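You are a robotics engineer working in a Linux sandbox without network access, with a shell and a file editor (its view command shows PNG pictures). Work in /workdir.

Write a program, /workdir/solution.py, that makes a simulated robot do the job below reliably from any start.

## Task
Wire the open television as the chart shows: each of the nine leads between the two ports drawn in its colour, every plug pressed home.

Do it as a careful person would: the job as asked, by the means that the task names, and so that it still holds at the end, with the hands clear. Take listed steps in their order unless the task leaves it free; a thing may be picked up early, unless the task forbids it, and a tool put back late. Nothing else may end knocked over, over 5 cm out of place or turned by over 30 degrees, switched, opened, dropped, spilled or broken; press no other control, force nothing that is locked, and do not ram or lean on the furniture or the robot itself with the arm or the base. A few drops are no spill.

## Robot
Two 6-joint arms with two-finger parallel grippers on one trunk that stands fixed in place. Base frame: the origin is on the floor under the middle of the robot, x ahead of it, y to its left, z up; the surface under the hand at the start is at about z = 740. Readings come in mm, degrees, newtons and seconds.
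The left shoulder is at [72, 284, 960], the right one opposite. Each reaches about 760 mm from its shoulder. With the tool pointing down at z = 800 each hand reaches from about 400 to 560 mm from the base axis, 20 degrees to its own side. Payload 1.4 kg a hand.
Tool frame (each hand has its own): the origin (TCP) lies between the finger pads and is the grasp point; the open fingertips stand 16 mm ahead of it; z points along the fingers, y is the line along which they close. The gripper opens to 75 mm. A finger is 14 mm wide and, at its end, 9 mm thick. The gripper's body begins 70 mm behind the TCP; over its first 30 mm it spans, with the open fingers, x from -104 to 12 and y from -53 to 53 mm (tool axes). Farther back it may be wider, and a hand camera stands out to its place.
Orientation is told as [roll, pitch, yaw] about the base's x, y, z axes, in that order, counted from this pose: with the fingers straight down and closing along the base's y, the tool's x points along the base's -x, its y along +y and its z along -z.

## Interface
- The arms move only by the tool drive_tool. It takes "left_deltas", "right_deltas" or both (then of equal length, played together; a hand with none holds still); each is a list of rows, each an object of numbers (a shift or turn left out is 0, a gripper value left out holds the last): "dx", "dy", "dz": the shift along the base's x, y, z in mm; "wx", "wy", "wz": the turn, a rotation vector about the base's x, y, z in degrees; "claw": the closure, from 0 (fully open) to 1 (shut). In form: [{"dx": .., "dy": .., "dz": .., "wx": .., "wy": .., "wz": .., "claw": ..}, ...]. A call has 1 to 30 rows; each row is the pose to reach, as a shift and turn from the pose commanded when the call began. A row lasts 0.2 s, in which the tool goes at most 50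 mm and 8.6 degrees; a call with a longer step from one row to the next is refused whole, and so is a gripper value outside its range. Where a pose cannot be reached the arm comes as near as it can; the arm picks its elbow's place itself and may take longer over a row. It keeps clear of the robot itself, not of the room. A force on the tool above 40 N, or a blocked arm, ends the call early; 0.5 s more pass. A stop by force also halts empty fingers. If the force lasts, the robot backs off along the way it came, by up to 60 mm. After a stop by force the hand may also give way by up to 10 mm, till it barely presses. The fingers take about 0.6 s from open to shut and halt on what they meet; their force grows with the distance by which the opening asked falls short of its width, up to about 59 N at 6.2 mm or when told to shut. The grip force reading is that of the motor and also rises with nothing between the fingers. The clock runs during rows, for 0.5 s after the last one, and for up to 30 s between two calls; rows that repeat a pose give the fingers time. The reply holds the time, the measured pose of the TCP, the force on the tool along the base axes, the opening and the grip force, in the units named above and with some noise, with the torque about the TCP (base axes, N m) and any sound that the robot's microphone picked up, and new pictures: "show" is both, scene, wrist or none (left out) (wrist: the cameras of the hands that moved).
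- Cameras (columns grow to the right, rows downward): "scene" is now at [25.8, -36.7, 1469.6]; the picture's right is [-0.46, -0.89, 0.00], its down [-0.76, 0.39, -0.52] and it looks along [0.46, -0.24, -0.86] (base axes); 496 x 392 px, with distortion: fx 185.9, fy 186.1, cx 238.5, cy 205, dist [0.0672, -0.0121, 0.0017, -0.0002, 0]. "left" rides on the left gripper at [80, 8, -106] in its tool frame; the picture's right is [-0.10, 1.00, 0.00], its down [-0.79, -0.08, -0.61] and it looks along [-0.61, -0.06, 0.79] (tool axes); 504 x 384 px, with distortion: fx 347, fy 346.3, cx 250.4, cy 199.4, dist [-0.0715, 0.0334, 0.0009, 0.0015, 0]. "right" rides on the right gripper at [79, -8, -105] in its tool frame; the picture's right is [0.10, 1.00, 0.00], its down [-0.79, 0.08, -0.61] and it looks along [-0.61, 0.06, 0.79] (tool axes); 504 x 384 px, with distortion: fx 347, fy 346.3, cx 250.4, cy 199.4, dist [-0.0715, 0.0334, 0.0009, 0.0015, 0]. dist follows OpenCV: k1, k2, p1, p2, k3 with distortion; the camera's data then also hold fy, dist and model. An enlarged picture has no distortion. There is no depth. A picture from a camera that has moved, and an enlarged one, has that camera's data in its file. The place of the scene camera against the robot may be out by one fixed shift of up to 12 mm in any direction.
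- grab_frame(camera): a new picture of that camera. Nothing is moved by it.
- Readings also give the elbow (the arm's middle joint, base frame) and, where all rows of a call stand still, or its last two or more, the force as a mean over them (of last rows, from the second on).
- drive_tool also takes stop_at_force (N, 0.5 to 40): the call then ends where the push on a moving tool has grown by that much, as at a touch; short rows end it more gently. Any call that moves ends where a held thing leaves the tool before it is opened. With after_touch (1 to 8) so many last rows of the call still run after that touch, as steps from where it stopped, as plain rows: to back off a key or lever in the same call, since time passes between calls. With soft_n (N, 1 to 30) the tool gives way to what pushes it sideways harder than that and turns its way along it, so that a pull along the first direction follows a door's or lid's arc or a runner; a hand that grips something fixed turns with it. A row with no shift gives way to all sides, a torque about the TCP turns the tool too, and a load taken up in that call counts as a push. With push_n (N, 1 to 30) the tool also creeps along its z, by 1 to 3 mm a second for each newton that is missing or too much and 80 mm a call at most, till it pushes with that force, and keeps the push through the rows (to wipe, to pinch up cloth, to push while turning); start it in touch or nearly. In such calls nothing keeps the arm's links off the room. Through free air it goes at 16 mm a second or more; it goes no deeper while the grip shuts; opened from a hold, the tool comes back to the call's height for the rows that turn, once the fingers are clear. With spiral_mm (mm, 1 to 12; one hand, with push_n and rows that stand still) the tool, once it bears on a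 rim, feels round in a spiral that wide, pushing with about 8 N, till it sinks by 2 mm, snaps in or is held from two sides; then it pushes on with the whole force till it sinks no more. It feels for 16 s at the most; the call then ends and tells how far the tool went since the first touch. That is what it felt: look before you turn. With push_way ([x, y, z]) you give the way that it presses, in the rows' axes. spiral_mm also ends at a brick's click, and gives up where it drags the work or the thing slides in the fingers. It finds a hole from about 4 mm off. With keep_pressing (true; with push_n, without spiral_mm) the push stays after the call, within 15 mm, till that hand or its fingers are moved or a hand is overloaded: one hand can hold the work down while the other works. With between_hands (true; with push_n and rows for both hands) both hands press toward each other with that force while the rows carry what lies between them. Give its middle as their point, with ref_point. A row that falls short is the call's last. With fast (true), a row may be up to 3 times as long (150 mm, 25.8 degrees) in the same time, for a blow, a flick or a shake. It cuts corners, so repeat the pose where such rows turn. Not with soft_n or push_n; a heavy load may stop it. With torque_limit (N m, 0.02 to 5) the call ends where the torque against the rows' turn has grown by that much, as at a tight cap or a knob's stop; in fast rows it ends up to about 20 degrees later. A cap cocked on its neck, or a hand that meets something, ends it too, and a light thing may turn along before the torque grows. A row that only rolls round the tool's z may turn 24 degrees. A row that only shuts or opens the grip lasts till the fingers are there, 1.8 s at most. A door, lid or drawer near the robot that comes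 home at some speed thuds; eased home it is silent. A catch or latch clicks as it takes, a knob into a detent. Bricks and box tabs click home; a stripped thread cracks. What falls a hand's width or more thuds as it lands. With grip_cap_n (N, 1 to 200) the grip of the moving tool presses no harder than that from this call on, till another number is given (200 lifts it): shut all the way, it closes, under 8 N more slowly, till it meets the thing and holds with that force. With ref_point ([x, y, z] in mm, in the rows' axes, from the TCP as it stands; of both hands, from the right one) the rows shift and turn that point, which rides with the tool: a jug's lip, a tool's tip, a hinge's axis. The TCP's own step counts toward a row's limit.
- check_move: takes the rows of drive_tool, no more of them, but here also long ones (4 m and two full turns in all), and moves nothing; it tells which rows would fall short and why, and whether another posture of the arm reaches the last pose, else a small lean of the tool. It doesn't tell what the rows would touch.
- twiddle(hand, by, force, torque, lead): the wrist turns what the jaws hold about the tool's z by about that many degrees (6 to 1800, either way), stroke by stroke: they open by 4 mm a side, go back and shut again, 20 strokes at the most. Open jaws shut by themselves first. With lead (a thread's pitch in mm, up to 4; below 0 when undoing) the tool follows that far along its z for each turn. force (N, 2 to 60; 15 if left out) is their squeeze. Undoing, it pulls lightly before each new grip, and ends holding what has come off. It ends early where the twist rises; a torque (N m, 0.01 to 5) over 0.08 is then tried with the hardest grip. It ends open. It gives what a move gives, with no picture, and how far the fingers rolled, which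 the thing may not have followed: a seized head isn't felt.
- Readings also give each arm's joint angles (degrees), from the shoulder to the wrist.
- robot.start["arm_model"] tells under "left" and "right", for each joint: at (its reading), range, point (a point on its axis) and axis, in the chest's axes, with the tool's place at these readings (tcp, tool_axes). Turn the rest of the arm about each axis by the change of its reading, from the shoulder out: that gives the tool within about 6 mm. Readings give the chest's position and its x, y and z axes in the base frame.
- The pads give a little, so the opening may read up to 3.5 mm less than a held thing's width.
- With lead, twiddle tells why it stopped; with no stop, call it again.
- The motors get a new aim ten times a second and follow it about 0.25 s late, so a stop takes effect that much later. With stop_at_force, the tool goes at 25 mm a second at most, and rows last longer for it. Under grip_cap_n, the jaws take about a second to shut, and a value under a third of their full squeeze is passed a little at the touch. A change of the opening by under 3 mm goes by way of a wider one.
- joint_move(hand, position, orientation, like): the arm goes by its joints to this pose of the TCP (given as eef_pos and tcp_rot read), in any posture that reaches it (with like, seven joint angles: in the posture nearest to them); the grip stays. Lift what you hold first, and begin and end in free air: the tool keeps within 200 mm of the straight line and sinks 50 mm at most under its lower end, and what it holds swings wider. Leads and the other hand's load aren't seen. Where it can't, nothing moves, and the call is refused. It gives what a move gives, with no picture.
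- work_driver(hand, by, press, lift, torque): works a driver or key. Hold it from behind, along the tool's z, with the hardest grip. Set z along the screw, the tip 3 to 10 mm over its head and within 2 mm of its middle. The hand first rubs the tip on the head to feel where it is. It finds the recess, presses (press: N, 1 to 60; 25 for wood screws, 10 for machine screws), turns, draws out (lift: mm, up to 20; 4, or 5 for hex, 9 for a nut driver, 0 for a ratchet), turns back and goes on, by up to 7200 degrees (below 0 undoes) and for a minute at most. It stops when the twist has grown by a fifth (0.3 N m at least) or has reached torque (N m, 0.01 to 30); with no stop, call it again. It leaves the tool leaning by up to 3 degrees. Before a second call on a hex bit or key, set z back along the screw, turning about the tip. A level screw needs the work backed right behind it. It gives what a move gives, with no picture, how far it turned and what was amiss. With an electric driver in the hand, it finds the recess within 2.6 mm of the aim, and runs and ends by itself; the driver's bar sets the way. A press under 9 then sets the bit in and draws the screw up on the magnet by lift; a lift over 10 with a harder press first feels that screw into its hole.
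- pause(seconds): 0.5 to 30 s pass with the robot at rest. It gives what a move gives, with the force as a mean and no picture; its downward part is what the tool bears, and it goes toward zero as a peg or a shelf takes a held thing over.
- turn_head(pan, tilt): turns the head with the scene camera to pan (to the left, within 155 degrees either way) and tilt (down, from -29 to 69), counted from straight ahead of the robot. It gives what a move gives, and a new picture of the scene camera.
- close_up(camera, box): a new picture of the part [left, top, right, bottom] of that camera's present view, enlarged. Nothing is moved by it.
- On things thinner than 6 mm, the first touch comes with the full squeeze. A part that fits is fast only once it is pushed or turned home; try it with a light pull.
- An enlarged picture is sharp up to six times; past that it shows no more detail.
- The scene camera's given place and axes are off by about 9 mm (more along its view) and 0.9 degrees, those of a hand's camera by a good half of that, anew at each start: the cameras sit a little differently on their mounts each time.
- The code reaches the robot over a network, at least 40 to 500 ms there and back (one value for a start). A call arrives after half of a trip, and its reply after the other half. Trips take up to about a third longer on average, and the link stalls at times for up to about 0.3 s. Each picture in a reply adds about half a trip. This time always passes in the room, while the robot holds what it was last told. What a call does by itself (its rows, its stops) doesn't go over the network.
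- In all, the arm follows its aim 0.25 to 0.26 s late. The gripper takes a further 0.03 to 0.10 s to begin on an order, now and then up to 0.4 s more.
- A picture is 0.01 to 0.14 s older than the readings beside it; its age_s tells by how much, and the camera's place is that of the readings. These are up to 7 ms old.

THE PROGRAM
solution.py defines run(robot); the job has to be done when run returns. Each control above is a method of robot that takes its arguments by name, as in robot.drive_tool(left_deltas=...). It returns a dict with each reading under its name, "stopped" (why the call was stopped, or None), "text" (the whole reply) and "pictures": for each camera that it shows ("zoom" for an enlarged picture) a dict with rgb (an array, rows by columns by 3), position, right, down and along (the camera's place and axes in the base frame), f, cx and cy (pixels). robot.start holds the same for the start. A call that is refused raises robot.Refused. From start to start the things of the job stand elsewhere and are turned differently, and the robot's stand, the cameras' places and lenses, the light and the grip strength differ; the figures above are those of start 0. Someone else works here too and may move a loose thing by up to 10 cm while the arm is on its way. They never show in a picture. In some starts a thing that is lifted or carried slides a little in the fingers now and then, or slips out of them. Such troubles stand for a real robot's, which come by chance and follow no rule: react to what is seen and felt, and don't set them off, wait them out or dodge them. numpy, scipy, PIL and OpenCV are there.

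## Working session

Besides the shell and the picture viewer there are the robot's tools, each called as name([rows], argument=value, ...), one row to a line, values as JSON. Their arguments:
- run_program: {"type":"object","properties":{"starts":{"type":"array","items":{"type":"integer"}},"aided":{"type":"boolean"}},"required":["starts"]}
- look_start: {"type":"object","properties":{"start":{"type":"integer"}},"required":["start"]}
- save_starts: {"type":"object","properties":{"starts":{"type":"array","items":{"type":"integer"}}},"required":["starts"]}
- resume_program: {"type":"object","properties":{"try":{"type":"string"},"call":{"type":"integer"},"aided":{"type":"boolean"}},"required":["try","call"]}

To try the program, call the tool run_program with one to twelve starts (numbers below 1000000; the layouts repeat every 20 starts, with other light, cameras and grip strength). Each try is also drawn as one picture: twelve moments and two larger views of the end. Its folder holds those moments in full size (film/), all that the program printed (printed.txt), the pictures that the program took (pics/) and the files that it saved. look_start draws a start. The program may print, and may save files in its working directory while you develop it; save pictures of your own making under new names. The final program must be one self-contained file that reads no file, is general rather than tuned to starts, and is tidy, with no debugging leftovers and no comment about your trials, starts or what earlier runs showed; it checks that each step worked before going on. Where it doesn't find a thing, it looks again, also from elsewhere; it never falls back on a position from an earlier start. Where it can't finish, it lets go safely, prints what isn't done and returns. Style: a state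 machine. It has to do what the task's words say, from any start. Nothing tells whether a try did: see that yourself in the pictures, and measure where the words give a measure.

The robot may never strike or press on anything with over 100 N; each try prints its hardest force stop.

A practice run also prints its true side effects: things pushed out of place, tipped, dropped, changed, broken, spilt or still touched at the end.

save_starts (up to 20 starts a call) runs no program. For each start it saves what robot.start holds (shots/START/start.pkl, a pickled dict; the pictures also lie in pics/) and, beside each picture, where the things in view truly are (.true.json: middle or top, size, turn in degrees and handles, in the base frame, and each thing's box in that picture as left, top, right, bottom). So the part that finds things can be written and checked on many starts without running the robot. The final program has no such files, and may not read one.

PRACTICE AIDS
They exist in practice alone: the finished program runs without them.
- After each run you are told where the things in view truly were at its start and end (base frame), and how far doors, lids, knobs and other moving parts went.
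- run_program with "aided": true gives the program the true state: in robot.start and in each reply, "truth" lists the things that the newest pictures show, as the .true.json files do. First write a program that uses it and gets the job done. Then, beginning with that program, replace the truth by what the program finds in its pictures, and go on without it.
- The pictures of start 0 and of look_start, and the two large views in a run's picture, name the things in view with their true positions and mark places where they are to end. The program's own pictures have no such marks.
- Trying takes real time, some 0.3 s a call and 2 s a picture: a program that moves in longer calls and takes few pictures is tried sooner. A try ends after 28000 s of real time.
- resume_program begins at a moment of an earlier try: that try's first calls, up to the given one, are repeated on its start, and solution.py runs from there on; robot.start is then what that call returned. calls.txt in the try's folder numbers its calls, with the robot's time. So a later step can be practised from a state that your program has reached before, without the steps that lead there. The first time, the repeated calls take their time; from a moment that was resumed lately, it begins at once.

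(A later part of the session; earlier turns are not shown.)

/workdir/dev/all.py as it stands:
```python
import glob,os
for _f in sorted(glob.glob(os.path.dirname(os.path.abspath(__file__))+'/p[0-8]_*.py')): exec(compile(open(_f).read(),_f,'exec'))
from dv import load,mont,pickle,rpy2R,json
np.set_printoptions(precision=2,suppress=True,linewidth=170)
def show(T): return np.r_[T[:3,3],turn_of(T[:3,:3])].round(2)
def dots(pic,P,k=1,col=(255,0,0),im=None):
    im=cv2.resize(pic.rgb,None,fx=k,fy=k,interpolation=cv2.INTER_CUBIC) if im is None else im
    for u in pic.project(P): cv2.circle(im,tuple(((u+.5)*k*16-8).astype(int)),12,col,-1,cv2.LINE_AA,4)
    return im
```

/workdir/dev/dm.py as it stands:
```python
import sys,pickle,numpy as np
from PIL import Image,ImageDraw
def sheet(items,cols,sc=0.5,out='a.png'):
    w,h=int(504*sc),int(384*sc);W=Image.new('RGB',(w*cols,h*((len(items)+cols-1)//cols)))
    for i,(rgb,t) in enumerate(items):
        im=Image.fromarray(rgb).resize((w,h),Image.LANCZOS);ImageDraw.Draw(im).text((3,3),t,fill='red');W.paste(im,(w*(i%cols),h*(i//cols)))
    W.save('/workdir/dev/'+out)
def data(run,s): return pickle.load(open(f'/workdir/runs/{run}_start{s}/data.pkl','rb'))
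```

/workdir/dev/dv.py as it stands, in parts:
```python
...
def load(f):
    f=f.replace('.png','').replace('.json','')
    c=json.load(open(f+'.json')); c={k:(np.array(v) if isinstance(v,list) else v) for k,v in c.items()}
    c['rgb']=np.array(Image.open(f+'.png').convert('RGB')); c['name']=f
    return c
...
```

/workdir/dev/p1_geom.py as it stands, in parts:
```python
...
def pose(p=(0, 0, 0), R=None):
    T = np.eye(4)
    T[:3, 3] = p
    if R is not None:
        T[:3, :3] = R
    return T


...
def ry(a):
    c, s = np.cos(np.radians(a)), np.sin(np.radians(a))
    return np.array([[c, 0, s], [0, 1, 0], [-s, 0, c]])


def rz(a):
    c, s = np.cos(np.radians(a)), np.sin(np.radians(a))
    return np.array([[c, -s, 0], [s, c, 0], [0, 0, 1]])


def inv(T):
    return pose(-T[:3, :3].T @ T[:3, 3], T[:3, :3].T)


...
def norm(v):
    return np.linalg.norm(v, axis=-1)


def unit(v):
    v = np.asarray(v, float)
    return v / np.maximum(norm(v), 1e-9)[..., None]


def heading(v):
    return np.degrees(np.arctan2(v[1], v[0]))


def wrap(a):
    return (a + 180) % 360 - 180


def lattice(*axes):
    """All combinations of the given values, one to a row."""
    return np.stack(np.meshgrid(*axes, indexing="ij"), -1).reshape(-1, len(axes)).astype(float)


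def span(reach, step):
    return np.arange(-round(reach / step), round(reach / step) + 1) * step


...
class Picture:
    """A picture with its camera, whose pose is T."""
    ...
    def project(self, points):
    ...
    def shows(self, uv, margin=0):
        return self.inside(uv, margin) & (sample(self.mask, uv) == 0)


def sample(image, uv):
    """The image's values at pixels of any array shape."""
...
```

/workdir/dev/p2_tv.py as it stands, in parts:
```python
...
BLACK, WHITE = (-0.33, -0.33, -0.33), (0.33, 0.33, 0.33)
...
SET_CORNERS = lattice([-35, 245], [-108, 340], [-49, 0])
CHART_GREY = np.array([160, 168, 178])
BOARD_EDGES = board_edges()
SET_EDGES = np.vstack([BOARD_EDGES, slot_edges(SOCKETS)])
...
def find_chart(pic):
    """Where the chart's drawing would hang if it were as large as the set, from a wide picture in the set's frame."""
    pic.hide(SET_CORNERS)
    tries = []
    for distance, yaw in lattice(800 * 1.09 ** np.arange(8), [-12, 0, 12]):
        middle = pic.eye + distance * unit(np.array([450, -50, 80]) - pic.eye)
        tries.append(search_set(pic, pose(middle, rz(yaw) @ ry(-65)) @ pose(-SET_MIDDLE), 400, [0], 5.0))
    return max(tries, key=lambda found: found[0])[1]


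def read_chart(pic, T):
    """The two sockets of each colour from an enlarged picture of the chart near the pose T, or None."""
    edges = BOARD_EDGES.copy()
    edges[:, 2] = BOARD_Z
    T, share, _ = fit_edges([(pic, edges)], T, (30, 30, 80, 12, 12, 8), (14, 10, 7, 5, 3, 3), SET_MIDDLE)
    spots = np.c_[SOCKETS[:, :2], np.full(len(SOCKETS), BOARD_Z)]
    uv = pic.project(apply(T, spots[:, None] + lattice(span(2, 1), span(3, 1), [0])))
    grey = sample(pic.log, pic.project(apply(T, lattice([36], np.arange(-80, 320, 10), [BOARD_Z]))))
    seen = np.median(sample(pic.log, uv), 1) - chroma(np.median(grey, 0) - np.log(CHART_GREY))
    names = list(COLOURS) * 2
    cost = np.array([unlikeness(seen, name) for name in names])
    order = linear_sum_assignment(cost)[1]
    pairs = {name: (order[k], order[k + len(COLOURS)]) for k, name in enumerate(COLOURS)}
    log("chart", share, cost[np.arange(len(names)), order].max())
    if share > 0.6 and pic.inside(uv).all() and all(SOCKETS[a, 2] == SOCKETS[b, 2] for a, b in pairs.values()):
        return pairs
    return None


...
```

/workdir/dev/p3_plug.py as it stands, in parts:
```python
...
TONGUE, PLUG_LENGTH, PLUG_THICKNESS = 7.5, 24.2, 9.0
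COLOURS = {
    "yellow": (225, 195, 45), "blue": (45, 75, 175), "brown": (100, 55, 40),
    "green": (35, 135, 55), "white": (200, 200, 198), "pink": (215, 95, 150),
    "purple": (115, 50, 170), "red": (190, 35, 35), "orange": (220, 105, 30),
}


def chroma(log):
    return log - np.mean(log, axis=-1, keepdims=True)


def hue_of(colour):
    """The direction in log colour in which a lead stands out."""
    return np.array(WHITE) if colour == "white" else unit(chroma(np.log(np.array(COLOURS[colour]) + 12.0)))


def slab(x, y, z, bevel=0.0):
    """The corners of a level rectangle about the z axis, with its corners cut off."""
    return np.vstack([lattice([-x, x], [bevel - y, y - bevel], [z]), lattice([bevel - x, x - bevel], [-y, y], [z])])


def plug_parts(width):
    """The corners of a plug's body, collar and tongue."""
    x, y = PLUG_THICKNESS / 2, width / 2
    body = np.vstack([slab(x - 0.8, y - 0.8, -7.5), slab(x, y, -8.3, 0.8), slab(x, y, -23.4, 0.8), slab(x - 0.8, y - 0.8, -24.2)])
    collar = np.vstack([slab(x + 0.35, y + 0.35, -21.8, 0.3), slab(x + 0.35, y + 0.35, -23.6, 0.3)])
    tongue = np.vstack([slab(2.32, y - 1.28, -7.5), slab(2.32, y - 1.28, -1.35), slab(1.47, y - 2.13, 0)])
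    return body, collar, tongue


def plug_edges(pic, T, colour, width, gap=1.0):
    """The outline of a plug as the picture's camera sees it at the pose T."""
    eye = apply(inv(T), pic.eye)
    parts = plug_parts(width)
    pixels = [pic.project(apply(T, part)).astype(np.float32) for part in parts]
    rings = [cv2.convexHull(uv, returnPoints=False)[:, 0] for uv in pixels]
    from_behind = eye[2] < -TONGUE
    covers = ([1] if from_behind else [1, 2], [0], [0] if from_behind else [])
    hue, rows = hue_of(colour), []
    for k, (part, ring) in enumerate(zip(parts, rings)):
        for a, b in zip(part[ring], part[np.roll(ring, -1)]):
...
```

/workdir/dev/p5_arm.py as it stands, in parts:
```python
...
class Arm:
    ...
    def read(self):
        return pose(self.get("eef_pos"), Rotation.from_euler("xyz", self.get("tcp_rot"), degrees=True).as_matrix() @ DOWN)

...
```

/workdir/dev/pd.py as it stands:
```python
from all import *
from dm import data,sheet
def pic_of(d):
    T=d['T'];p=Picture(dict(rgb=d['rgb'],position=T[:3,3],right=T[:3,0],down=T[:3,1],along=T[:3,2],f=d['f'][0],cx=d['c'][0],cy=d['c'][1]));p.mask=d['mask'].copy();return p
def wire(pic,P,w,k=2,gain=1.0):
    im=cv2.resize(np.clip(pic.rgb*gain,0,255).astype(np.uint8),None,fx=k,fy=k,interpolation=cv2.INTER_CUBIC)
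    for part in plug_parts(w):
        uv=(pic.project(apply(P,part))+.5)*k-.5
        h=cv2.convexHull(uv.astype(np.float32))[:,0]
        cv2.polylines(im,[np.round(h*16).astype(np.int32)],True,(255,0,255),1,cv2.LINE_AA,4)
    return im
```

View /workdir/dev/a.png

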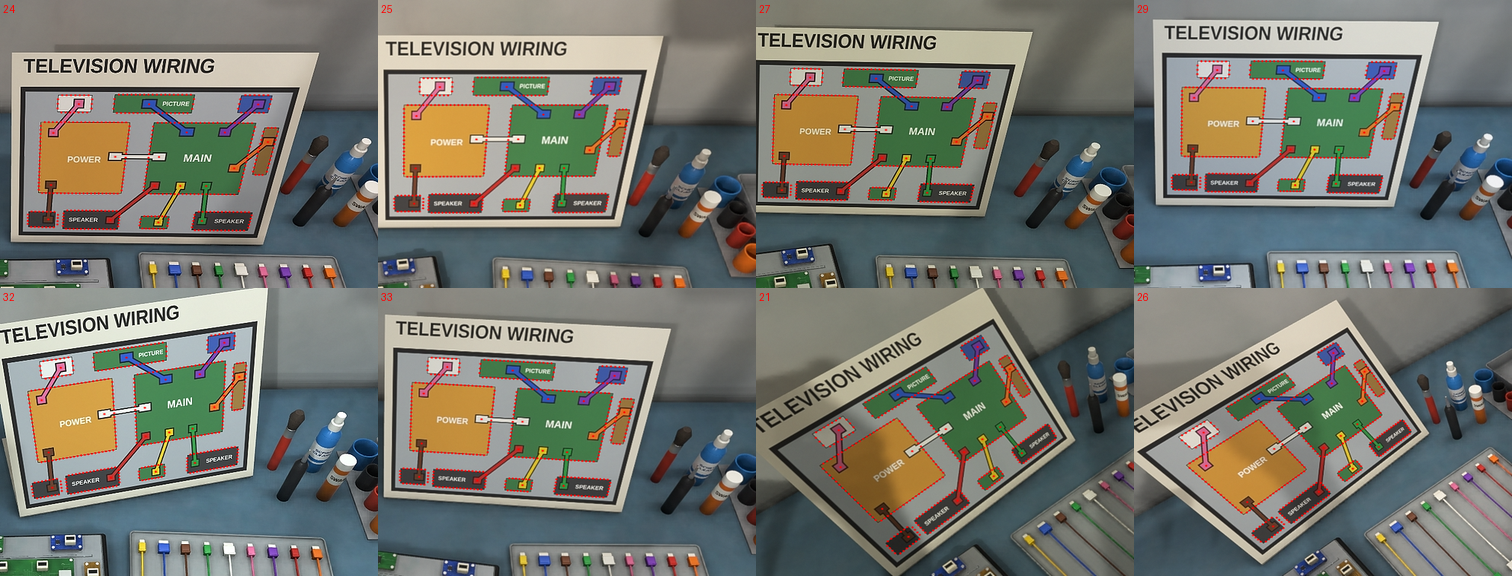

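```bash
cd /workdir/dev; python - <<'E'
s=open('p3_plug.py').read()
a=s.index('COLOURS = {');b=s.index('def slab(')
s=s[:a]+'''COLOURS = {
    "yellow": (230, 200, 33), "blue": (52, 91, 197), "brown": (118, 68, 46),
    "green": (50, 155, 66), "white": (232, 230, 222), "pink": (229, 113, 159),
    "purple": (127, 61, 177), "red": (204, 49, 42), "orange": (233, 116, 33),
}


def chroma(log):
    return log - np.mean(log, axis=-1, keepdims=True)


def hue_of(colour):
    """The direction in log colour in which a lead stands out."""
    return np.array(WHITE) if colour == "white" else unit(chroma(np.log(np.array(COLOURS[colour]) + 12.0)))


def unlikeness(log, colour):
    """How far log colours are from a lead's colour, in light or in shade."""
    gains = 0.8 ** np.arange(-1, 6)
    return np.min([norm(log - np.log(g * np.array(COLOURS[colour]) + 12)) + 0.08 * abs(np.log(g / 0.8)) for g in gains], 0)


def likeness(log, colour):
    """How much each point of a log colour image looks like a lead of this colour, from 0 to 1."""
    if colour == "white":
        light = np.uint8(np.clip(40 * log.mean(-1), 0, 255))
        brighter = (light.astype(np.float32) - cv2.medianBlur(light, 41)) / 40
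        return np.float32(np.clip(brighter / 0.16 - 0.3, 0, 1) * np.clip(2 - norm(chroma(log)) / 0.15, 0, 1))
    own = unlikeness(log, colour)
    rival = np.min([unlikeness(log, other) for other in COLOURS if other != colour], 0)
    return np.float32(np.clip(0.5 + (rival - own) / 0.25, 0, 1) * np.clip((0.75 - own) / 0.3, 0, 1))


def lying(tip, yaw):
    """The pose of a plug that lies flat, with its tongue pointing along a heading."""
    return pose(tip, rz(yaw + 180) @ ry(-90))


def spot_plugs(pic, colour, width, middle, reach, count=4):
    """The likeliest places of plugs of a colour that lie on the level of a point, within reach of it: score and pose."""
    cell = 1.5
    offsets = span(reach, cell)
    grid = (middle + lattice(offsets, offsets, [0])).reshape(len(offsets), len(offsets), 3)
    uv = pic.project(grid)
    like = likeness(sample(pic.log, uv), colour) * pic.shows(uv)
    u, v = np.meshgrid(span(39, cell), span(39, cell), indexing="ij")

    def mean_over(part):
        return cv2.filter2D(like, -1, np.float32(part / part.sum()), borderType=cv2.BORDER_CONSTANT)

    yaws, scores = np.arange(0, 360, 10), []
    for yaw in yaws:
        along, across, _ = np.tensordot(rz(-yaw), [u, v, 0 * u], 1)
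        body = mean_over((abs(along) < 8) & (abs(across) < width / 2))
        cable = mean_over((along < -13) & (along > -36) & (abs(across) < 2))
        beside = (along < 10) & (along > -36) & (abs(abs(across) - np.where(along > -12, width / 2 + 7, 8)) < 2.5)
        around = mean_over(beside | (abs(along - 19) < 5) & (abs(across) < width / 2 + 3) & (abs(along - 17 * (colour == "white")) > 2))
        scores.append(np.minimum(body, 0.45 + cable) + 0.3 * np.minimum(cable, body) - 1.5 * around)
    best, turned, found = np.max(scores, 0), np.argmax(scores, 0), []
    for _ in range(count):
        at = np.unravel_index(best.argmax(), best.shape)
        found.append((best[at], lying(grid[at], yaws[turned[at]]) @ pose([0, 0, 15.5])))
        best[norm(grid - grid[at]) < 25] = -1
    return found


'''+s[b:]
s=s.replace(''' & (abs(along - 17 * (colour == "white")) > 2))''',''')''').replace('(abs(along - 19) < 5)','(abs(along - 22) < 3)')
open('p3_plug.py','w').write(s)
s=open('p2_tv.py').read()
s=s.replace('CHART_GREY = np.array([160, 168, 178])\n','').replace('chroma(np.median(grey, 0) - np.log(CHART_GREY))','chroma(np.median(grey, 0))').replace('ry(-65)','ry(-60)').replace('800 * 1.09 ** np.arange(8)','850 * 1.07 ** np.arange(6)')
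open('p2_tv.py','w').write(s)
E
cat > t3.py <<'E'
from pd import *
import time
S=pickle.load(open('sets040.pkl','rb'));W=dict(yellow=11,green=11,pink=11,red=11,brown=14,purple=14,orange=14,blue=18,white=18)
ORDER='yellow blue brown green white pink purple red orange'.split()
def log(*a): print('  ',*np.round(a[1:],2),end='')
import all as AL;AL.log=log
for s in (22,23,24,25,27,29,32,33,21,26):
    D=data('040',s);T=S[s];pic=Picture(D['wide']);pic.T=inv(T)@pic.T;C=find_chart(pic);z=Picture(D['chart']);z.T=inv(T)@z.T
    pr=read_chart(z,C);print(s,{k:tuple(sorted(map(int,v))) for k,v in pr.items()}==dict(pink=(14,17),blue=(13,16),purple=(12,15),white=(9,10),orange=(8,11),brown=(3,7),red=(2,6),yellow=(1,5),green=(0,4)))
    y=[t for t in D['truth'] if t['name']=='yellow lead'][0];yaw=[t for t in D['truth'] if t['name']=='yellow plug'][0]['yaw']+90
    for tag in ('tray','high'):
        if tag not in D: continue
        z=Picture(D[tag]);out=[];t=time.time()
        for k,c in enumerate(ORDER):
            mid=np.array(y['centre'])+rz(yaw)@[0,-140,2];tips=[np.array(y['centre'])+rz(yaw)@[e*125,-35*k,2] for e in(-1,1)]
            f=spot_plugs(z,c,W[c],mid,270);good=[]
            for sc,P in f:
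                d=[norm(P[:3,3]-p) for p in tips];e=int(np.argmin(d));ok=d[e]<45 and abs(wrap(heading(P[:3,2])-yaw-180*(1-e)))<25
                good.append((ok,sc))
            out.append('%s %s|%.1f'%(c[:3],'/'.join('%.1f'%sc for ok,sc in good if ok),max([sc for ok,sc in good if not ok]+[-1])))
        print('     ',tag,*out,round((time.time()-t)/9,1))
E
python t3.py
```

```text
   0.92 0.4522 True
      tray yel 0.6|0.3 blu 1.1/1.0|0.2 bro 0.9/0.7|0.5 gre 1.1/1.0|0.3 whi 0.9|0.9 pin 1.2/1.0|0.6 pur 1.2/1.1|0.3 red 1.1/0.9|0.2 ora 0.9/0.5|0.1 2.5
      high yel 0.6/0.0|0.0 blu 1.2|0.2 bro 0.8|0.9 gre 1.1|0.3 whi 0.9|1.0 pin 1.0|0.9 pur 0.6|0.2 red 0.5/0.0|0.1 ora 0.4|1.0 2.2
   0.93 0.1423 True
      tray yel 0.7/0.7|0.1 blu 1.2/1.1|0.2 bro 1.2/1.2|1.0 gre 1.2/1.2|0.3 whi 1.1/1.0|1.0 pin 1.3/1.2|0.6 pur 1.1/1.0|0.2 red 1.1/1.1|0.2 ora 1.0/1.0|0.5 2.2
      high yel 0.9|0.3 blu 1.2|0.2 bro 1.2|1.0 gre 1.2|0.3 whi |1.0 pin 1.2|0.5 pur 1.0|0.2 red 0.9|0.7 ora 1.0|1.2 2.4
   0.93 0.1824 True
      tray yel 0.7/0.7|0.5 blu 1.2/1.2|0.3 bro 1.2/1.2|0.7 gre 1.2/1.2|0.6 whi 1.2/1.0|1.0 pin 1.3/1.3|0.7 pur 1.3/1.2|0.3 red 1.2/1.1|0.4 ora 1.1/0.9|0.7 2.3
      high yel 0.9|1.2 blu 1.3|0.4 bro 1.1|0.5 gre 1.2|1.3 whi |1.1 pin 1.2|0.5 pur 1.2|0.3 red 0.9|1.1 ora 0.9|1.2 2.3
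   0.92 0.0425 True
      tray yel 0.7/0.7|0.3 blu 1.2/1.1|0.2 bro 1.2/1.1|0.7 gre 1.2/1.1|0.3 whi 1.1|1.1 pin 1.3/1.3|0.5 pur 1.2/1.1|0.2 red 0.9/0.9|0.8 ora 0.8/0.8|1.1 2.1
      high yel 1.0|0.3 blu 1.2|1.1 bro 1.2|0.7 gre 1.2|0.7 whi |1.0 pin 1.1|0.7 pur 0.9|0.1 red 0.9|0.6 ora 0.7|1.0 1.9
   0.93 0.1127 True
      tray yel 0.8/0.8|0.1 blu 1.2/1.2|0.3 bro 1.3/1.2|0.6 gre 1.2/1.2|0.4 whi 1.2|1.0 pin 1.3/1.2|0.5 pur 1.2/1.2|0.3 red 0.9/0.9|1.0 ora 0.9/0.9|1.1 2.1
      high yel 1.1|0.3 blu 1.2|0.8 bro 1.2|0.8 gre 1.2|0.6 whi 1.0|0.9 pin 1.2|0.5 pur 1.0|0.1 red 1.1|0.6 ora 1.0|1.1 2.0
   0.92 0.1529 True
      tray yel 0.5/0.5|0.0 blu 1.2/1.2|0.2 bro 0.9/0.8|0.8 gre 1.2/1.2/0.3|0.2 whi 1.2|1.1 pin 1.2/1.2|0.6 pur 1.2/1.2|0.3 red 0.7/0.7|0.2 ora |0.7 1.6
      high yel 0.7|0.1 blu 1.2|0.9 bro 0.8|1.0 gre 1.2|0.3 whi 1.0|1.0 pin 1.2|0.5 pur 1.0|0.2 red 0.6|0.1 ora 0.7|0.9 1.8
   0.92 0.1532 True
      tray yel 0.7/0.7|0.1 blu 1.2/1.2|0.3 bro 1.0/1.0|1.1 gre 1.2/1.2|0.4 whi 1.2/1.0|1.1 pin 1.2/1.2|0.7 pur 1.2/1.2|0.3 red 1.0/0.9|0.2 ora 0.9/0.8|0.6 1.8
      high yel 1.1|0.2 blu 1.2|0.2 bro 1.0|1.1 gre 1.2|0.3 whi |1.2 pin 1.2|0.6 pur 0.9|0.2 red 0.7|0.2 ora 1.0|0.8 2.0
   0.93 0.1833 True
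      tray yel 0.6/0.5|0.0 blu 1.2/1.2|0.2 bro 1.2/1.0|0.9 gre 1.2/1.1/0.3|0.3 whi 1.2/1.0|1.1 pin 1.3/1.2|0.5 pur 1.2/1.2|0.3 red 0.8/0.8|0.9 ora 0.6|1.1 1.9
      high yel 1.0|0.2 blu 1.2|0.3 bro 1.1|0.7 gre 1.2|0.4 whi |0.9 pin 1.2|0.6 pur 1.1|0.3 red 0.9|0.2 ora 1.1|1.1 2.2
   0.91 0.221 True
      tray yel 0.9/0.8|0.7 blu 1.2/1.2|0.3 bro 1.2/1.2|0.8 gre 1.2/1.2|1.2 whi 1.2/1.0|0.9 pin 1.3/1.3|0.7 pur 1.2/1.2|0.2 red 0.9/0.8/0.1|0.1 ora 0.7|0.7 2.2
   0.92 0.1826 True
      tray yel 0.7/0.7|1.2 blu 1.1/1.1|0.3 bro 1.1/1.1|0.9 gre 1.1/1.1|1.2 whi 1.1/1.1|0.9 pin 1.2/1.2/0.4|0.4 pur 1.2/1.1|0.2 red 0.8/0.7/0.1|0.1 ora |0.7 2.2
```

```bash
cd /workdir/dev; cat > t4.py <<'E'
from pd import *
it=[]
for s in (22,29,33,26):
    D=data('040',s);it.append((D['tray']['rgb'],str(s)))
for s in (22,24,29,33):
    D=data('040',s);it.append((D['high']['rgb'],str(s)))
sheet(it,4,0.78)
W=dict(yellow=11,green=11,pink=11,red=11,brown=14,purple=14,orange=14,blue=18,white=18)
ORDER='yellow blue brown green white pink purple red orange'.split()
R={}
for s in (22,23,24,25,27,29,32,33):
    D=data('040',s);y=[t for t in D['truth'] if t['name']=='yellow lead'][0];yaw=[t for t in D['truth'] if t['name']=='yellow plug'][0]['yaw']+90
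    for tag in ('tray','high'):
        z=Picture(D[tag]);tips=np.array([np.array(y['centre'])+rz(yaw)@[125,-35*k,2] for k in range(9)])
        off=np.median([min((P[:3,3]-tips[k] for sc,P in spot_plugs(z,ORDER[k],W[ORDER[k]],tips[k],60,1)),key=norm) for k in (1,5,6)],0)
        for k,c in enumerate(ORDER):
            R.setdefault((c,tag),[]).append(np.exp(np.median(sample(z.log,z.project(tips[k]+off+lattice([-19,-16,-13],[-2,0,2],[3]))),0))-12)
for k,v in R.items(): print(k,*np.round(v[::2]).astype(int),np.median(v,0).round(),COLOURS[k[0]])
E
python t4.py
```

```text
('yellow', 'tray') [248 246 119] [159 137  64] [208 182  39] [149 142  80] [219. 187.  56.] (230, 200, 33)
('blue', 'tray') [109 153 254] [ 62  93 186] [ 56  86 166] [ 70 111 227] [ 66.  98. 192.] (52, 91, 197)
('brown', 'tray') [178 117  94] [106  69  54] [93 63 46] [122  90  74] [120.  75.  57.] (118, 68, 46)
('green', 'tray') [ 98 218 116] [ 57 137  67] [ 53 126  58] [ 74 153  94] [ 60. 154.  71.] (50, 155, 66)
('white', 'tray') [255 255 255] [225 219 208] [204 205 186] [254 255 254] [228. 226. 213.] (232, 230, 222)
('pink', 'tray') [254 174 223] [221 107 148] [204 101 131] [238 131 179] [215. 105. 144.] (229, 113, 159)
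('purple', 'tray') [195 101 246] [123  64 171] [113  59 150] [134  77 199] [123.  65. 171.] (127, 61, 177)
('red', 'tray') [254  82  74] [179  46  41] [184  47  39] [205  64  59] [200.  51.  44.] (204, 49, 42)
('orange', 'tray') [255 185  91] [209 100  36] [213 104  29] [240 124  50] [236. 117.  36.] (233, 116, 33)
('yellow', 'high') [91 72 28] [190 165  44] [218 176  40] [209 179  43] [213. 177.  46.] (230, 200, 33)
('blue', 'high') [ 64  98 190] [ 54  82 167] [ 75 104 192] [ 81 117 212] [ 72. 106. 198.] (52, 91, 197)
('brown', 'high') [115  76  60] [86 61 53] [110  70  52] [147 102  80] [126.  80.  60.] (118, 68, 46)
('green', 'high') [ 65 101  64] [ 47 105  57] [ 61 128  60] [ 83 180  91] [ 65. 146.  71.] (50, 155, 66)
('white', 'high') [243 236 226] [183 183 179] [251 233 210] [255 255 249] [237. 228. 210.] (232, 230, 222)
('pink', 'high') [246 155 192] [191 105 142] [255 135 164] [255 161 203] [223. 127. 161.] (229, 113, 159)
('purple', 'high') [195 130 228] [123  80 170] [177 103 200] [184 118 227] [166. 103. 205.] (127, 61, 177)
('red', 'high') [254 107  99] [181  62  59] [251  82  69] [241  95  86] [236.  84.  74.] (204, 49, 42)
('orange', 'high') [255 185 104] [206 110  47] [254 153  64] [255 152  66] [254. 152.  65.] (233, 116, 33)
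```

View /workdir/dev/a.png

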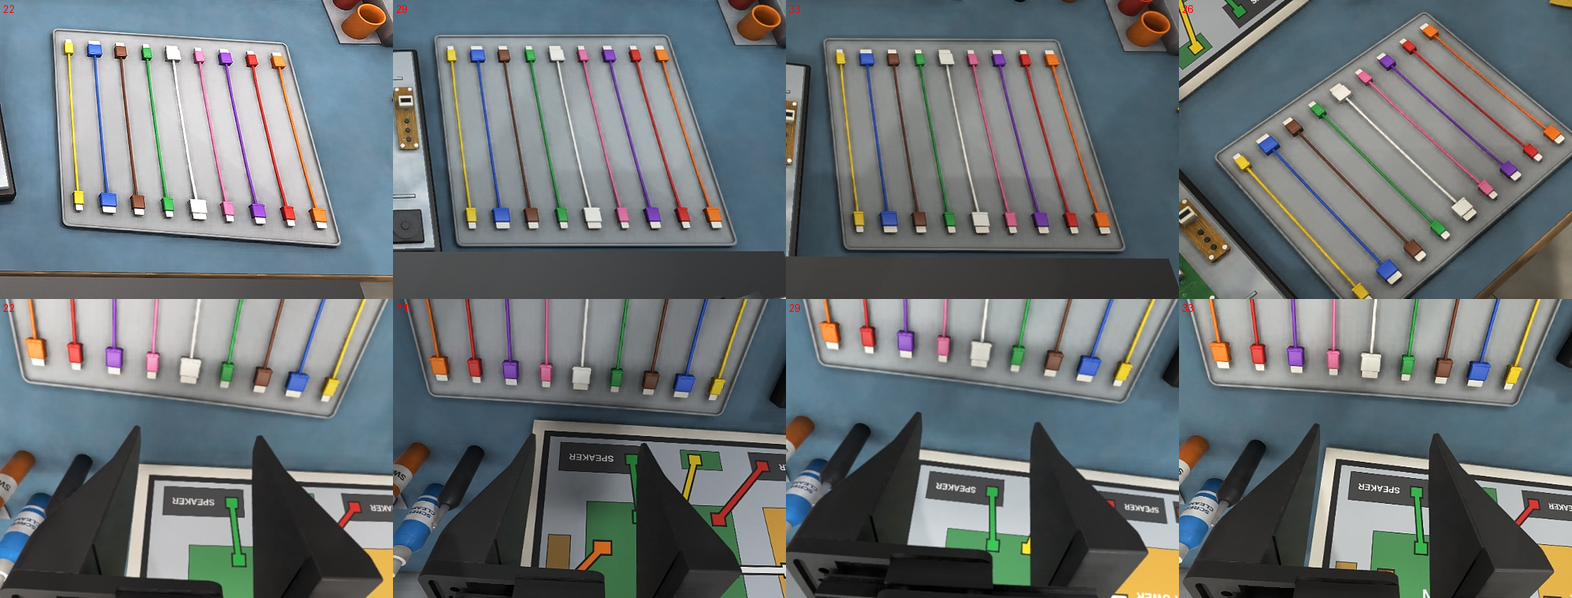

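```bash
cd /workdir/dev; ls; wc -l p*.py e26.py ecommon.py etools.py; cat mk.sh; cat p0_dbg.py p1_geom.py
```

```text
a.png
all.py
b.png
ba0.pkl
ba0.py
ba1.pkl
ba1.py
boxes.py
boxes.txt
cal.pkl
dm.py
dv.py
e1.py
e10.py
e11.py
e12.py
e13.py
e14.py
e15.py
e16.py
e17.py
e18.py
e19.py
e2.py
e20.py
e21.py
e22.py
e22lib.py
e23.py
e24.py
e25.py
e26.py
e27.py
e28.py
e29.py
e3.py
e4.py
e5.py
e6.py
e7.py
e8.py
e9.py
ecommon.py
elas.py
etools.py
fing.py
fing2.py
fitrect.py
hd.py
held.py
held2.py
hplan.py
kin0.py
lay.py
layouts.pkl
lg.sh
lib.py
m.py
m0.png
m12.png
m18.png
m6.png
mk.sh
mont.py
np3.py
old1
old2
old_p3.py
ortho.py
ov.py
p0_dbg.py
p1_geom.py
p2_tv.py
p3_plug.py
p4_hand.py
p5_arm.py
p6_work.py
pd.py
plate.pkl
plate.py
plate2.py
plot.py
reach.py
reach2.py
reg.pkl
reg.py
sets040.pkl
shape.py
t.py
t1.py
t2.py
t3.py
t4.py
v.sh
zv.py
   20 p0_dbg.py
  243 p1_geom.py
  132 p2_tv.py
  197 p3_plug.py
  102 p4_hand.py
  185 p5_arm.py
  111 p6_work.py
   11 pd.py
   16 plate.py
   18 plate2.py
   12 plot.py
  110 e26.py
   84 ecommon.py
   56 etools.py
 1297 total
#!/bin/bash
cd /workdir/dev; cat p[0-8]_*.py "$@" > ../solution.py; python -c "import ast;ast.parse(open('../solution.py').read())"
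import numpy as np
np.set_printoptions(precision=1,suppress=True,linewidth=200)
def show(T): return np.r_[T[:3,3],turn_of(T[:3,:3])].round(1)
def showd(T): return np.r_[T[:3,3],turn_of(T[:3,:3]@DOWN)].round(1)
_LOG=None
def P(*a):
    global _LOG
    if _LOG is None: _LOG=open('log.txt','w')
    print(*a,file=_LOG,flush=True)
def log(*a):
    if a[0]=='  drive':
        _,arm,n,o,r=a
        extra=[l for l in r['text'].split('\n') if not l.startswith(('left_','right_','chest','head pan','clock','left joints','right joints','Picture','picture')) and l.strip()]
        P(f"  #{getattr(arm.rig,'calls',0)} {arm.name[0]} t={r['clock']:.0f} n={n}",showd(arm.tool()),'F',arm.get('force'),'w',arm.get('grip_width'),arm.get('grip_force'),' | '.join(extra)[:330])
    else: P(*a)
def truth(r,name):
    P('   truth',[(t['centre'],t['yaw'],t.get('tilt')) for t in r.get('truth',[]) if t['name']==name])
COL=[None]
def trace(arm,txt):
    t=held_truth(arm,COL[0]);P('     T',txt,'true',t and t[2],'grip',arm.get('grip_force'))
import cv2
import numpy as np
from scipy.optimize import linear_sum_assignment
from scipy.spatial.transform import Rotation

# ---------------------------------------------------------------- geometry
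# Poses are 4 x 4 matrices; lengths are in mm and angles in degrees.

UP = np.array([0.0, 0.0, 1.0])


def pose(p=(0, 0, 0), R=None):
    T = np.eye(4)
    T[:3, 3] = p
    if R is not None:
        T[:3, :3] = R
    return T


def turn(vector):
    """The rotation matrix of a rotation vector."""
    return Rotation.from_rotvec(np.radians(vector)).as_matrix()


def turn_of(R):
    return np.degrees(Rotation.from_matrix(R).as_rotvec())


def rx(a):
    c, s = np.cos(np.radians(a)), np.sin(np.radians(a))
    return np.array([[1, 0, 0], [0, c, -s], [0, s, c]])


def ry(a):
    c, s = np.cos(np.radians(a)), np.sin(np.radians(a))
    return np.array([[c, 0, s], [0, 1, 0], [-s, 0, c]])


def rz(a):
    c, s = np.cos(np.radians(a)), np.sin(np.radians(a))
    return np.array([[c, -s, 0], [s, c, 0], [0, 0, 1]])


def inv(T):
    return pose(-T[:3, :3].T @ T[:3, 3], T[:3, :3].T)


def apply(T, points):
    return np.asarray(points, float) @ T[:3, :3].T + T[:3, 3]


def norm(v):
    return np.linalg.norm(v, axis=-1)


def unit(v):
    v = np.asarray(v, float)
    return v / np.maximum(norm(v), 1e-9)[..., None]


def heading(v):
    return np.degrees(np.arctan2(v[1], v[0]))


def wrap(a):
    return (a + 180) % 360 - 180


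def lattice(*axes):
    """All combinations of the given values, one to a row."""
    return np.stack(np.meshgrid(*axes, indexing="ij"), -1).reshape(-1, len(axes)).astype(float)


def span(reach, step):
    return np.arange(-round(reach / step), round(reach / step) + 1) * step


def nudge(x, about):
    """The motion that shifts by x[:3] and turns by x[3:] about a point."""
    R = turn(x[3:])
    return pose(about - R @ about + x[:3], R)


class Picture:
    """A picture with its camera, whose pose is T."""

    def __init__(self, data):
        self.rgb = np.asarray(data["rgb"])
        self.size = np.array(self.rgb.shape[1::-1])
        axes = np.column_stack([data["right"], data["down"], data["along"]])
        self.T = pose(data["position"], Rotation.from_matrix(axes).as_matrix())
        self.f = np.array([data["f"], data.get("fy", data["f"])], float)
        self.c = np.array([data["cx"], data["cy"]], float)
        self.dist = np.array(data.get("dist", np.zeros(5)), float)
        self.log = np.log(cv2.GaussianBlur(self.rgb.astype(np.float32), (0, 0), 0.7) + 12)
        self.mask = np.zeros(self.rgb.shape[:2], np.uint8)

    @property
    def eye(self):
        return self.T[:3, 3]

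    def project(self, points):
        q = (np.asarray(points, float) - self.eye) @ self.T[:3, :3]
        depth = np.maximum(q[..., 2], 1e-3)
        x, y = np.clip(q[..., 0] / depth, -2, 2), np.clip(q[..., 1] / depth, -2, 2)
        if self.dist.any():
            k1, k2, p1, p2, k3 = self.dist
            r = x * x + y * y
            g = 1 + r * (k1 + r * (k2 + r * k3))
            x, y = x * g + 2 * p1 * x * y + p2 * (r + 2 * x * x), y * g + p1 * (r + 2 * y * y) + 2 * p2 * x * y
        return np.stack([x, y], -1) * self.f + self.c

    def rays(self, pixels):
        xy = (np.asarray(pixels, float).reshape(-1, 2) - self.c) / self.f
        if self.dist.any():
            xy = cv2.undistortPointsIter(xy[:, None], np.eye(3), self.dist, None, None, (3, 30, 1e-8))[:, 0]
        return unit(np.c_[xy, np.ones(len(xy))] @ self.T[:3, :3].T)

    def on_plane(self, pixels, frame, z):
        """Where the pixels' rays meet the level z of a frame, in that frame."""
        eye, rays = apply(inv(frame), self.eye), self.rays(pixels) @ frame[:3, :3]
        return eye + rays * ((z - eye[2]) / np.minimum(rays[:, 2:], -1e-3))

    def inside(self, uv, margin=0):
        return ((uv >= margin) & (uv <= self.size - 1 - margin)).all(-1)

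    def hide(self, points, margin=0):
        """Marks what lies behind the convex body of these points as not to be used."""
        hull = cv2.convexHull(np.round(self.project(points)).astype(np.int32))
        cv2.fillConvexPoly(self.mask, hull, 1)
        if margin:
            cv2.polylines(self.mask, [hull], True, 1, 2 * margin)

    def shows(self, uv, margin=0):
        return self.inside(uv, margin) & (sample(self.mask, uv) == 0)


def sample(image, uv):
    """The image's values at pixels of any array shape."""
    flat = np.asarray(uv, np.float32).reshape(-1, 2)
    count, width = len(flat), 1024
    flat = np.concatenate([flat, np.zeros((-count % width or width, 2), np.float32)]).reshape(-1, width, 2)
    out = cv2.remap(image, flat, None, cv2.INTER_LINEAR, borderMode=cv2.BORDER_REPLICATE)
    return out.reshape(-1, *image.shape[2:])[:count].reshape(uv.shape[:-1] + image.shape[2:])


class Edges:
    """Points on a model's edges: place, tangent, outward direction and the step in log colour from outside to inside."""

    def __init__(self):
        self.rows = []

    def line(self, a, b, out, step, gap, trim=0.0):
        a, b = np.array(a, float), np.array(b, float)
        length = norm(b - a) - 2 * trim
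        count = max(int(round(length / gap)), 1)
        for k in range(count):
            along = trim + length * (k + 0.5) / count
            self.rows.append(np.r_[a + unit(b - a) * along, unit(b - a), out, step])

    def rectangle(self, x0, x1, y0, y1, z, step, gap, trim):
        self.line((x0, y0, z), (x0, y1, z), (-1, 0, 0), step, gap, trim)
        self.line((x1, y0, z), (x1, y1, z), (1, 0, 0), step, gap, trim)
        self.line((x0, y0, z), (x1, y0, z), (0, -1, 0), step, gap, trim)
        self.line((x0, y1, z), (x1, y1, z), (0, 1, 0), step, gap, trim)

    def done(self):
        return np.array(self.rows)


def edge_pixels(pic, T, edges):
    """The pixels of a model's edge points and their outward normals in the picture."""
    P = apply(T, edges[:, :3])
    uv = pic.project(P)
    along = unit(pic.project(P + 0.2 * edges[:, 3:6] @ T[:3, :3].T) - uv)
    normal = along[:, ::-1] * [1, -1]
    outward = pic.project(P + 0.2 * edges[:, 6:9] @ T[:3, :3].T) - uv
    return uv, normal * np.where((normal * outward).sum(1) < 0, -1, 1)[:, None]


def contrast(change, step):
    """How strongly a change of log colour goes the expected way; with a step of zero, any way counts."""
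    return np.where(step.any(-1), (change * step).sum(-1), 0.5 * norm(change))


def seek_edges(pic, uv, normal, step, reach):
    """Looks along each normal for the expected colour step. Gives the offset in pixels and the step's strength."""
    offsets = np.arange(-reach - 2, reach + 3.0)
    side = normal[:, None, ::-1] * [1, -1]
    line = uv[:, None] + offsets[None, :, None] * normal[:, None]
    colours = sum(sample(pic.log, line + k * side) for k in (-1, 0, 1)) / 3
    slope = contrast(colours[:, :-2] - colours[:, 2:], step[:, None])
    near = 1 - 0.5 * (offsets[2:-2] / (reach + 1)) ** 2
    peak = (slope[:, 1:-1] >= slope[:, :-2]) & (slope[:, 1:-1] >= slope[:, 2:])
    best = (np.where(peak, np.sqrt(np.maximum(slope[:, 1:-1], 0)), 0) * near).argmax(1)
    rows = np.arange(len(uv))
    a, b, c = slope[rows, best], slope[rows, best + 1], slope[rows, best + 2]
    fine = np.clip(0.5 * (a - c) / np.minimum(a - 2 * b + c, -1e-6), -0.5, 0.5)
    return offsets[best + 2] + fine, np.where(peak[rows, best], b, 0)


def score_shifts(pic, T, edges, shifts, gap, cap=0.3):
    """How well a model's edges fit the picture at each shift of its pose T, probing a gap of pixels to both sides."""
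    normal = edge_pixels(pic, T, edges)[1]
    uv = pic.project(apply(T, edges[:, :3]) + shifts[:, None])
    change = sample(pic.log, uv - gap * normal) - sample(pic.log, uv + gap * normal)
    return (np.clip(contrast(change, edges[:, 9:12]), -cap, cap) * pic.inside(uv)).mean(1) / cap


def fit_edges(views, T, spread, reaches, about, prior=None, floor=0.06):
    """Moves a model's pose T till its edges lie on those of the views (a picture and the model's edges each).

    spread: how far each of the six freedoms (in the model's axes, turns about a point) may be from
    the prior. Gives the pose, the share of the edge points that fit, and each freedom's uncertainty.
    """
    about, prior = np.array(about, float), T if prior is None else prior
    spread = np.maximum(np.array(spread, float), 1e-3)
    share, doubt = 0.0, spread
    for reach in reaches:
        rows = []
        for pic, edges in views:
            uv, normal = edge_pixels(pic, T, edges)
            use = pic.shows(uv, 3)
            if use.any():
                uv, normal, part = uv[use], normal[use], edges[use]
                moved = [pic.project(apply(T @ nudge(d, about), part[:, :3])) for d in 0.05 * np.eye(6)]
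                slopes = [((m - uv) * normal).sum(1) / 0.05 for m in moved]
                rows += list(np.column_stack([*seek_edges(pic, uv, normal, part[:, 9:12], reach), *slopes]))
        if len(rows) < 6:
            return T, 0.0, spread
        miss, strength, J = np.split(np.array(rows), [1, 2], axis=1)
        miss, weight = miss[:, 0], np.clip(strength[:, 0] / floor - 1, 0, 1)
        away = inv(prior) @ T
        away = np.r_[apply(away, about) - about, turn_of(away[:3, :3])]
        x, noise = np.zeros(6), max(reach / 2.5, 1.0)
        for scale in (2.0, 1.4, 1.0, 0.7, 0.5, 0.5):
            w = weight / (1 + ((miss - J @ x) / (scale * noise)) ** 2) ** 2 / noise ** 2
            H = J.T @ (J * w[:, None]) + np.diag(spread ** -2.0)
            x = np.linalg.solve(H, J.T @ (w * miss) - away / spread ** 2)
        T = T @ nudge(x, about)
        share = float((weight * (abs(miss - J @ x) < 1.5 * noise)).mean())
        doubt = np.sqrt(np.diag(np.linalg.inv(H)))
    return T, share, doubt
```

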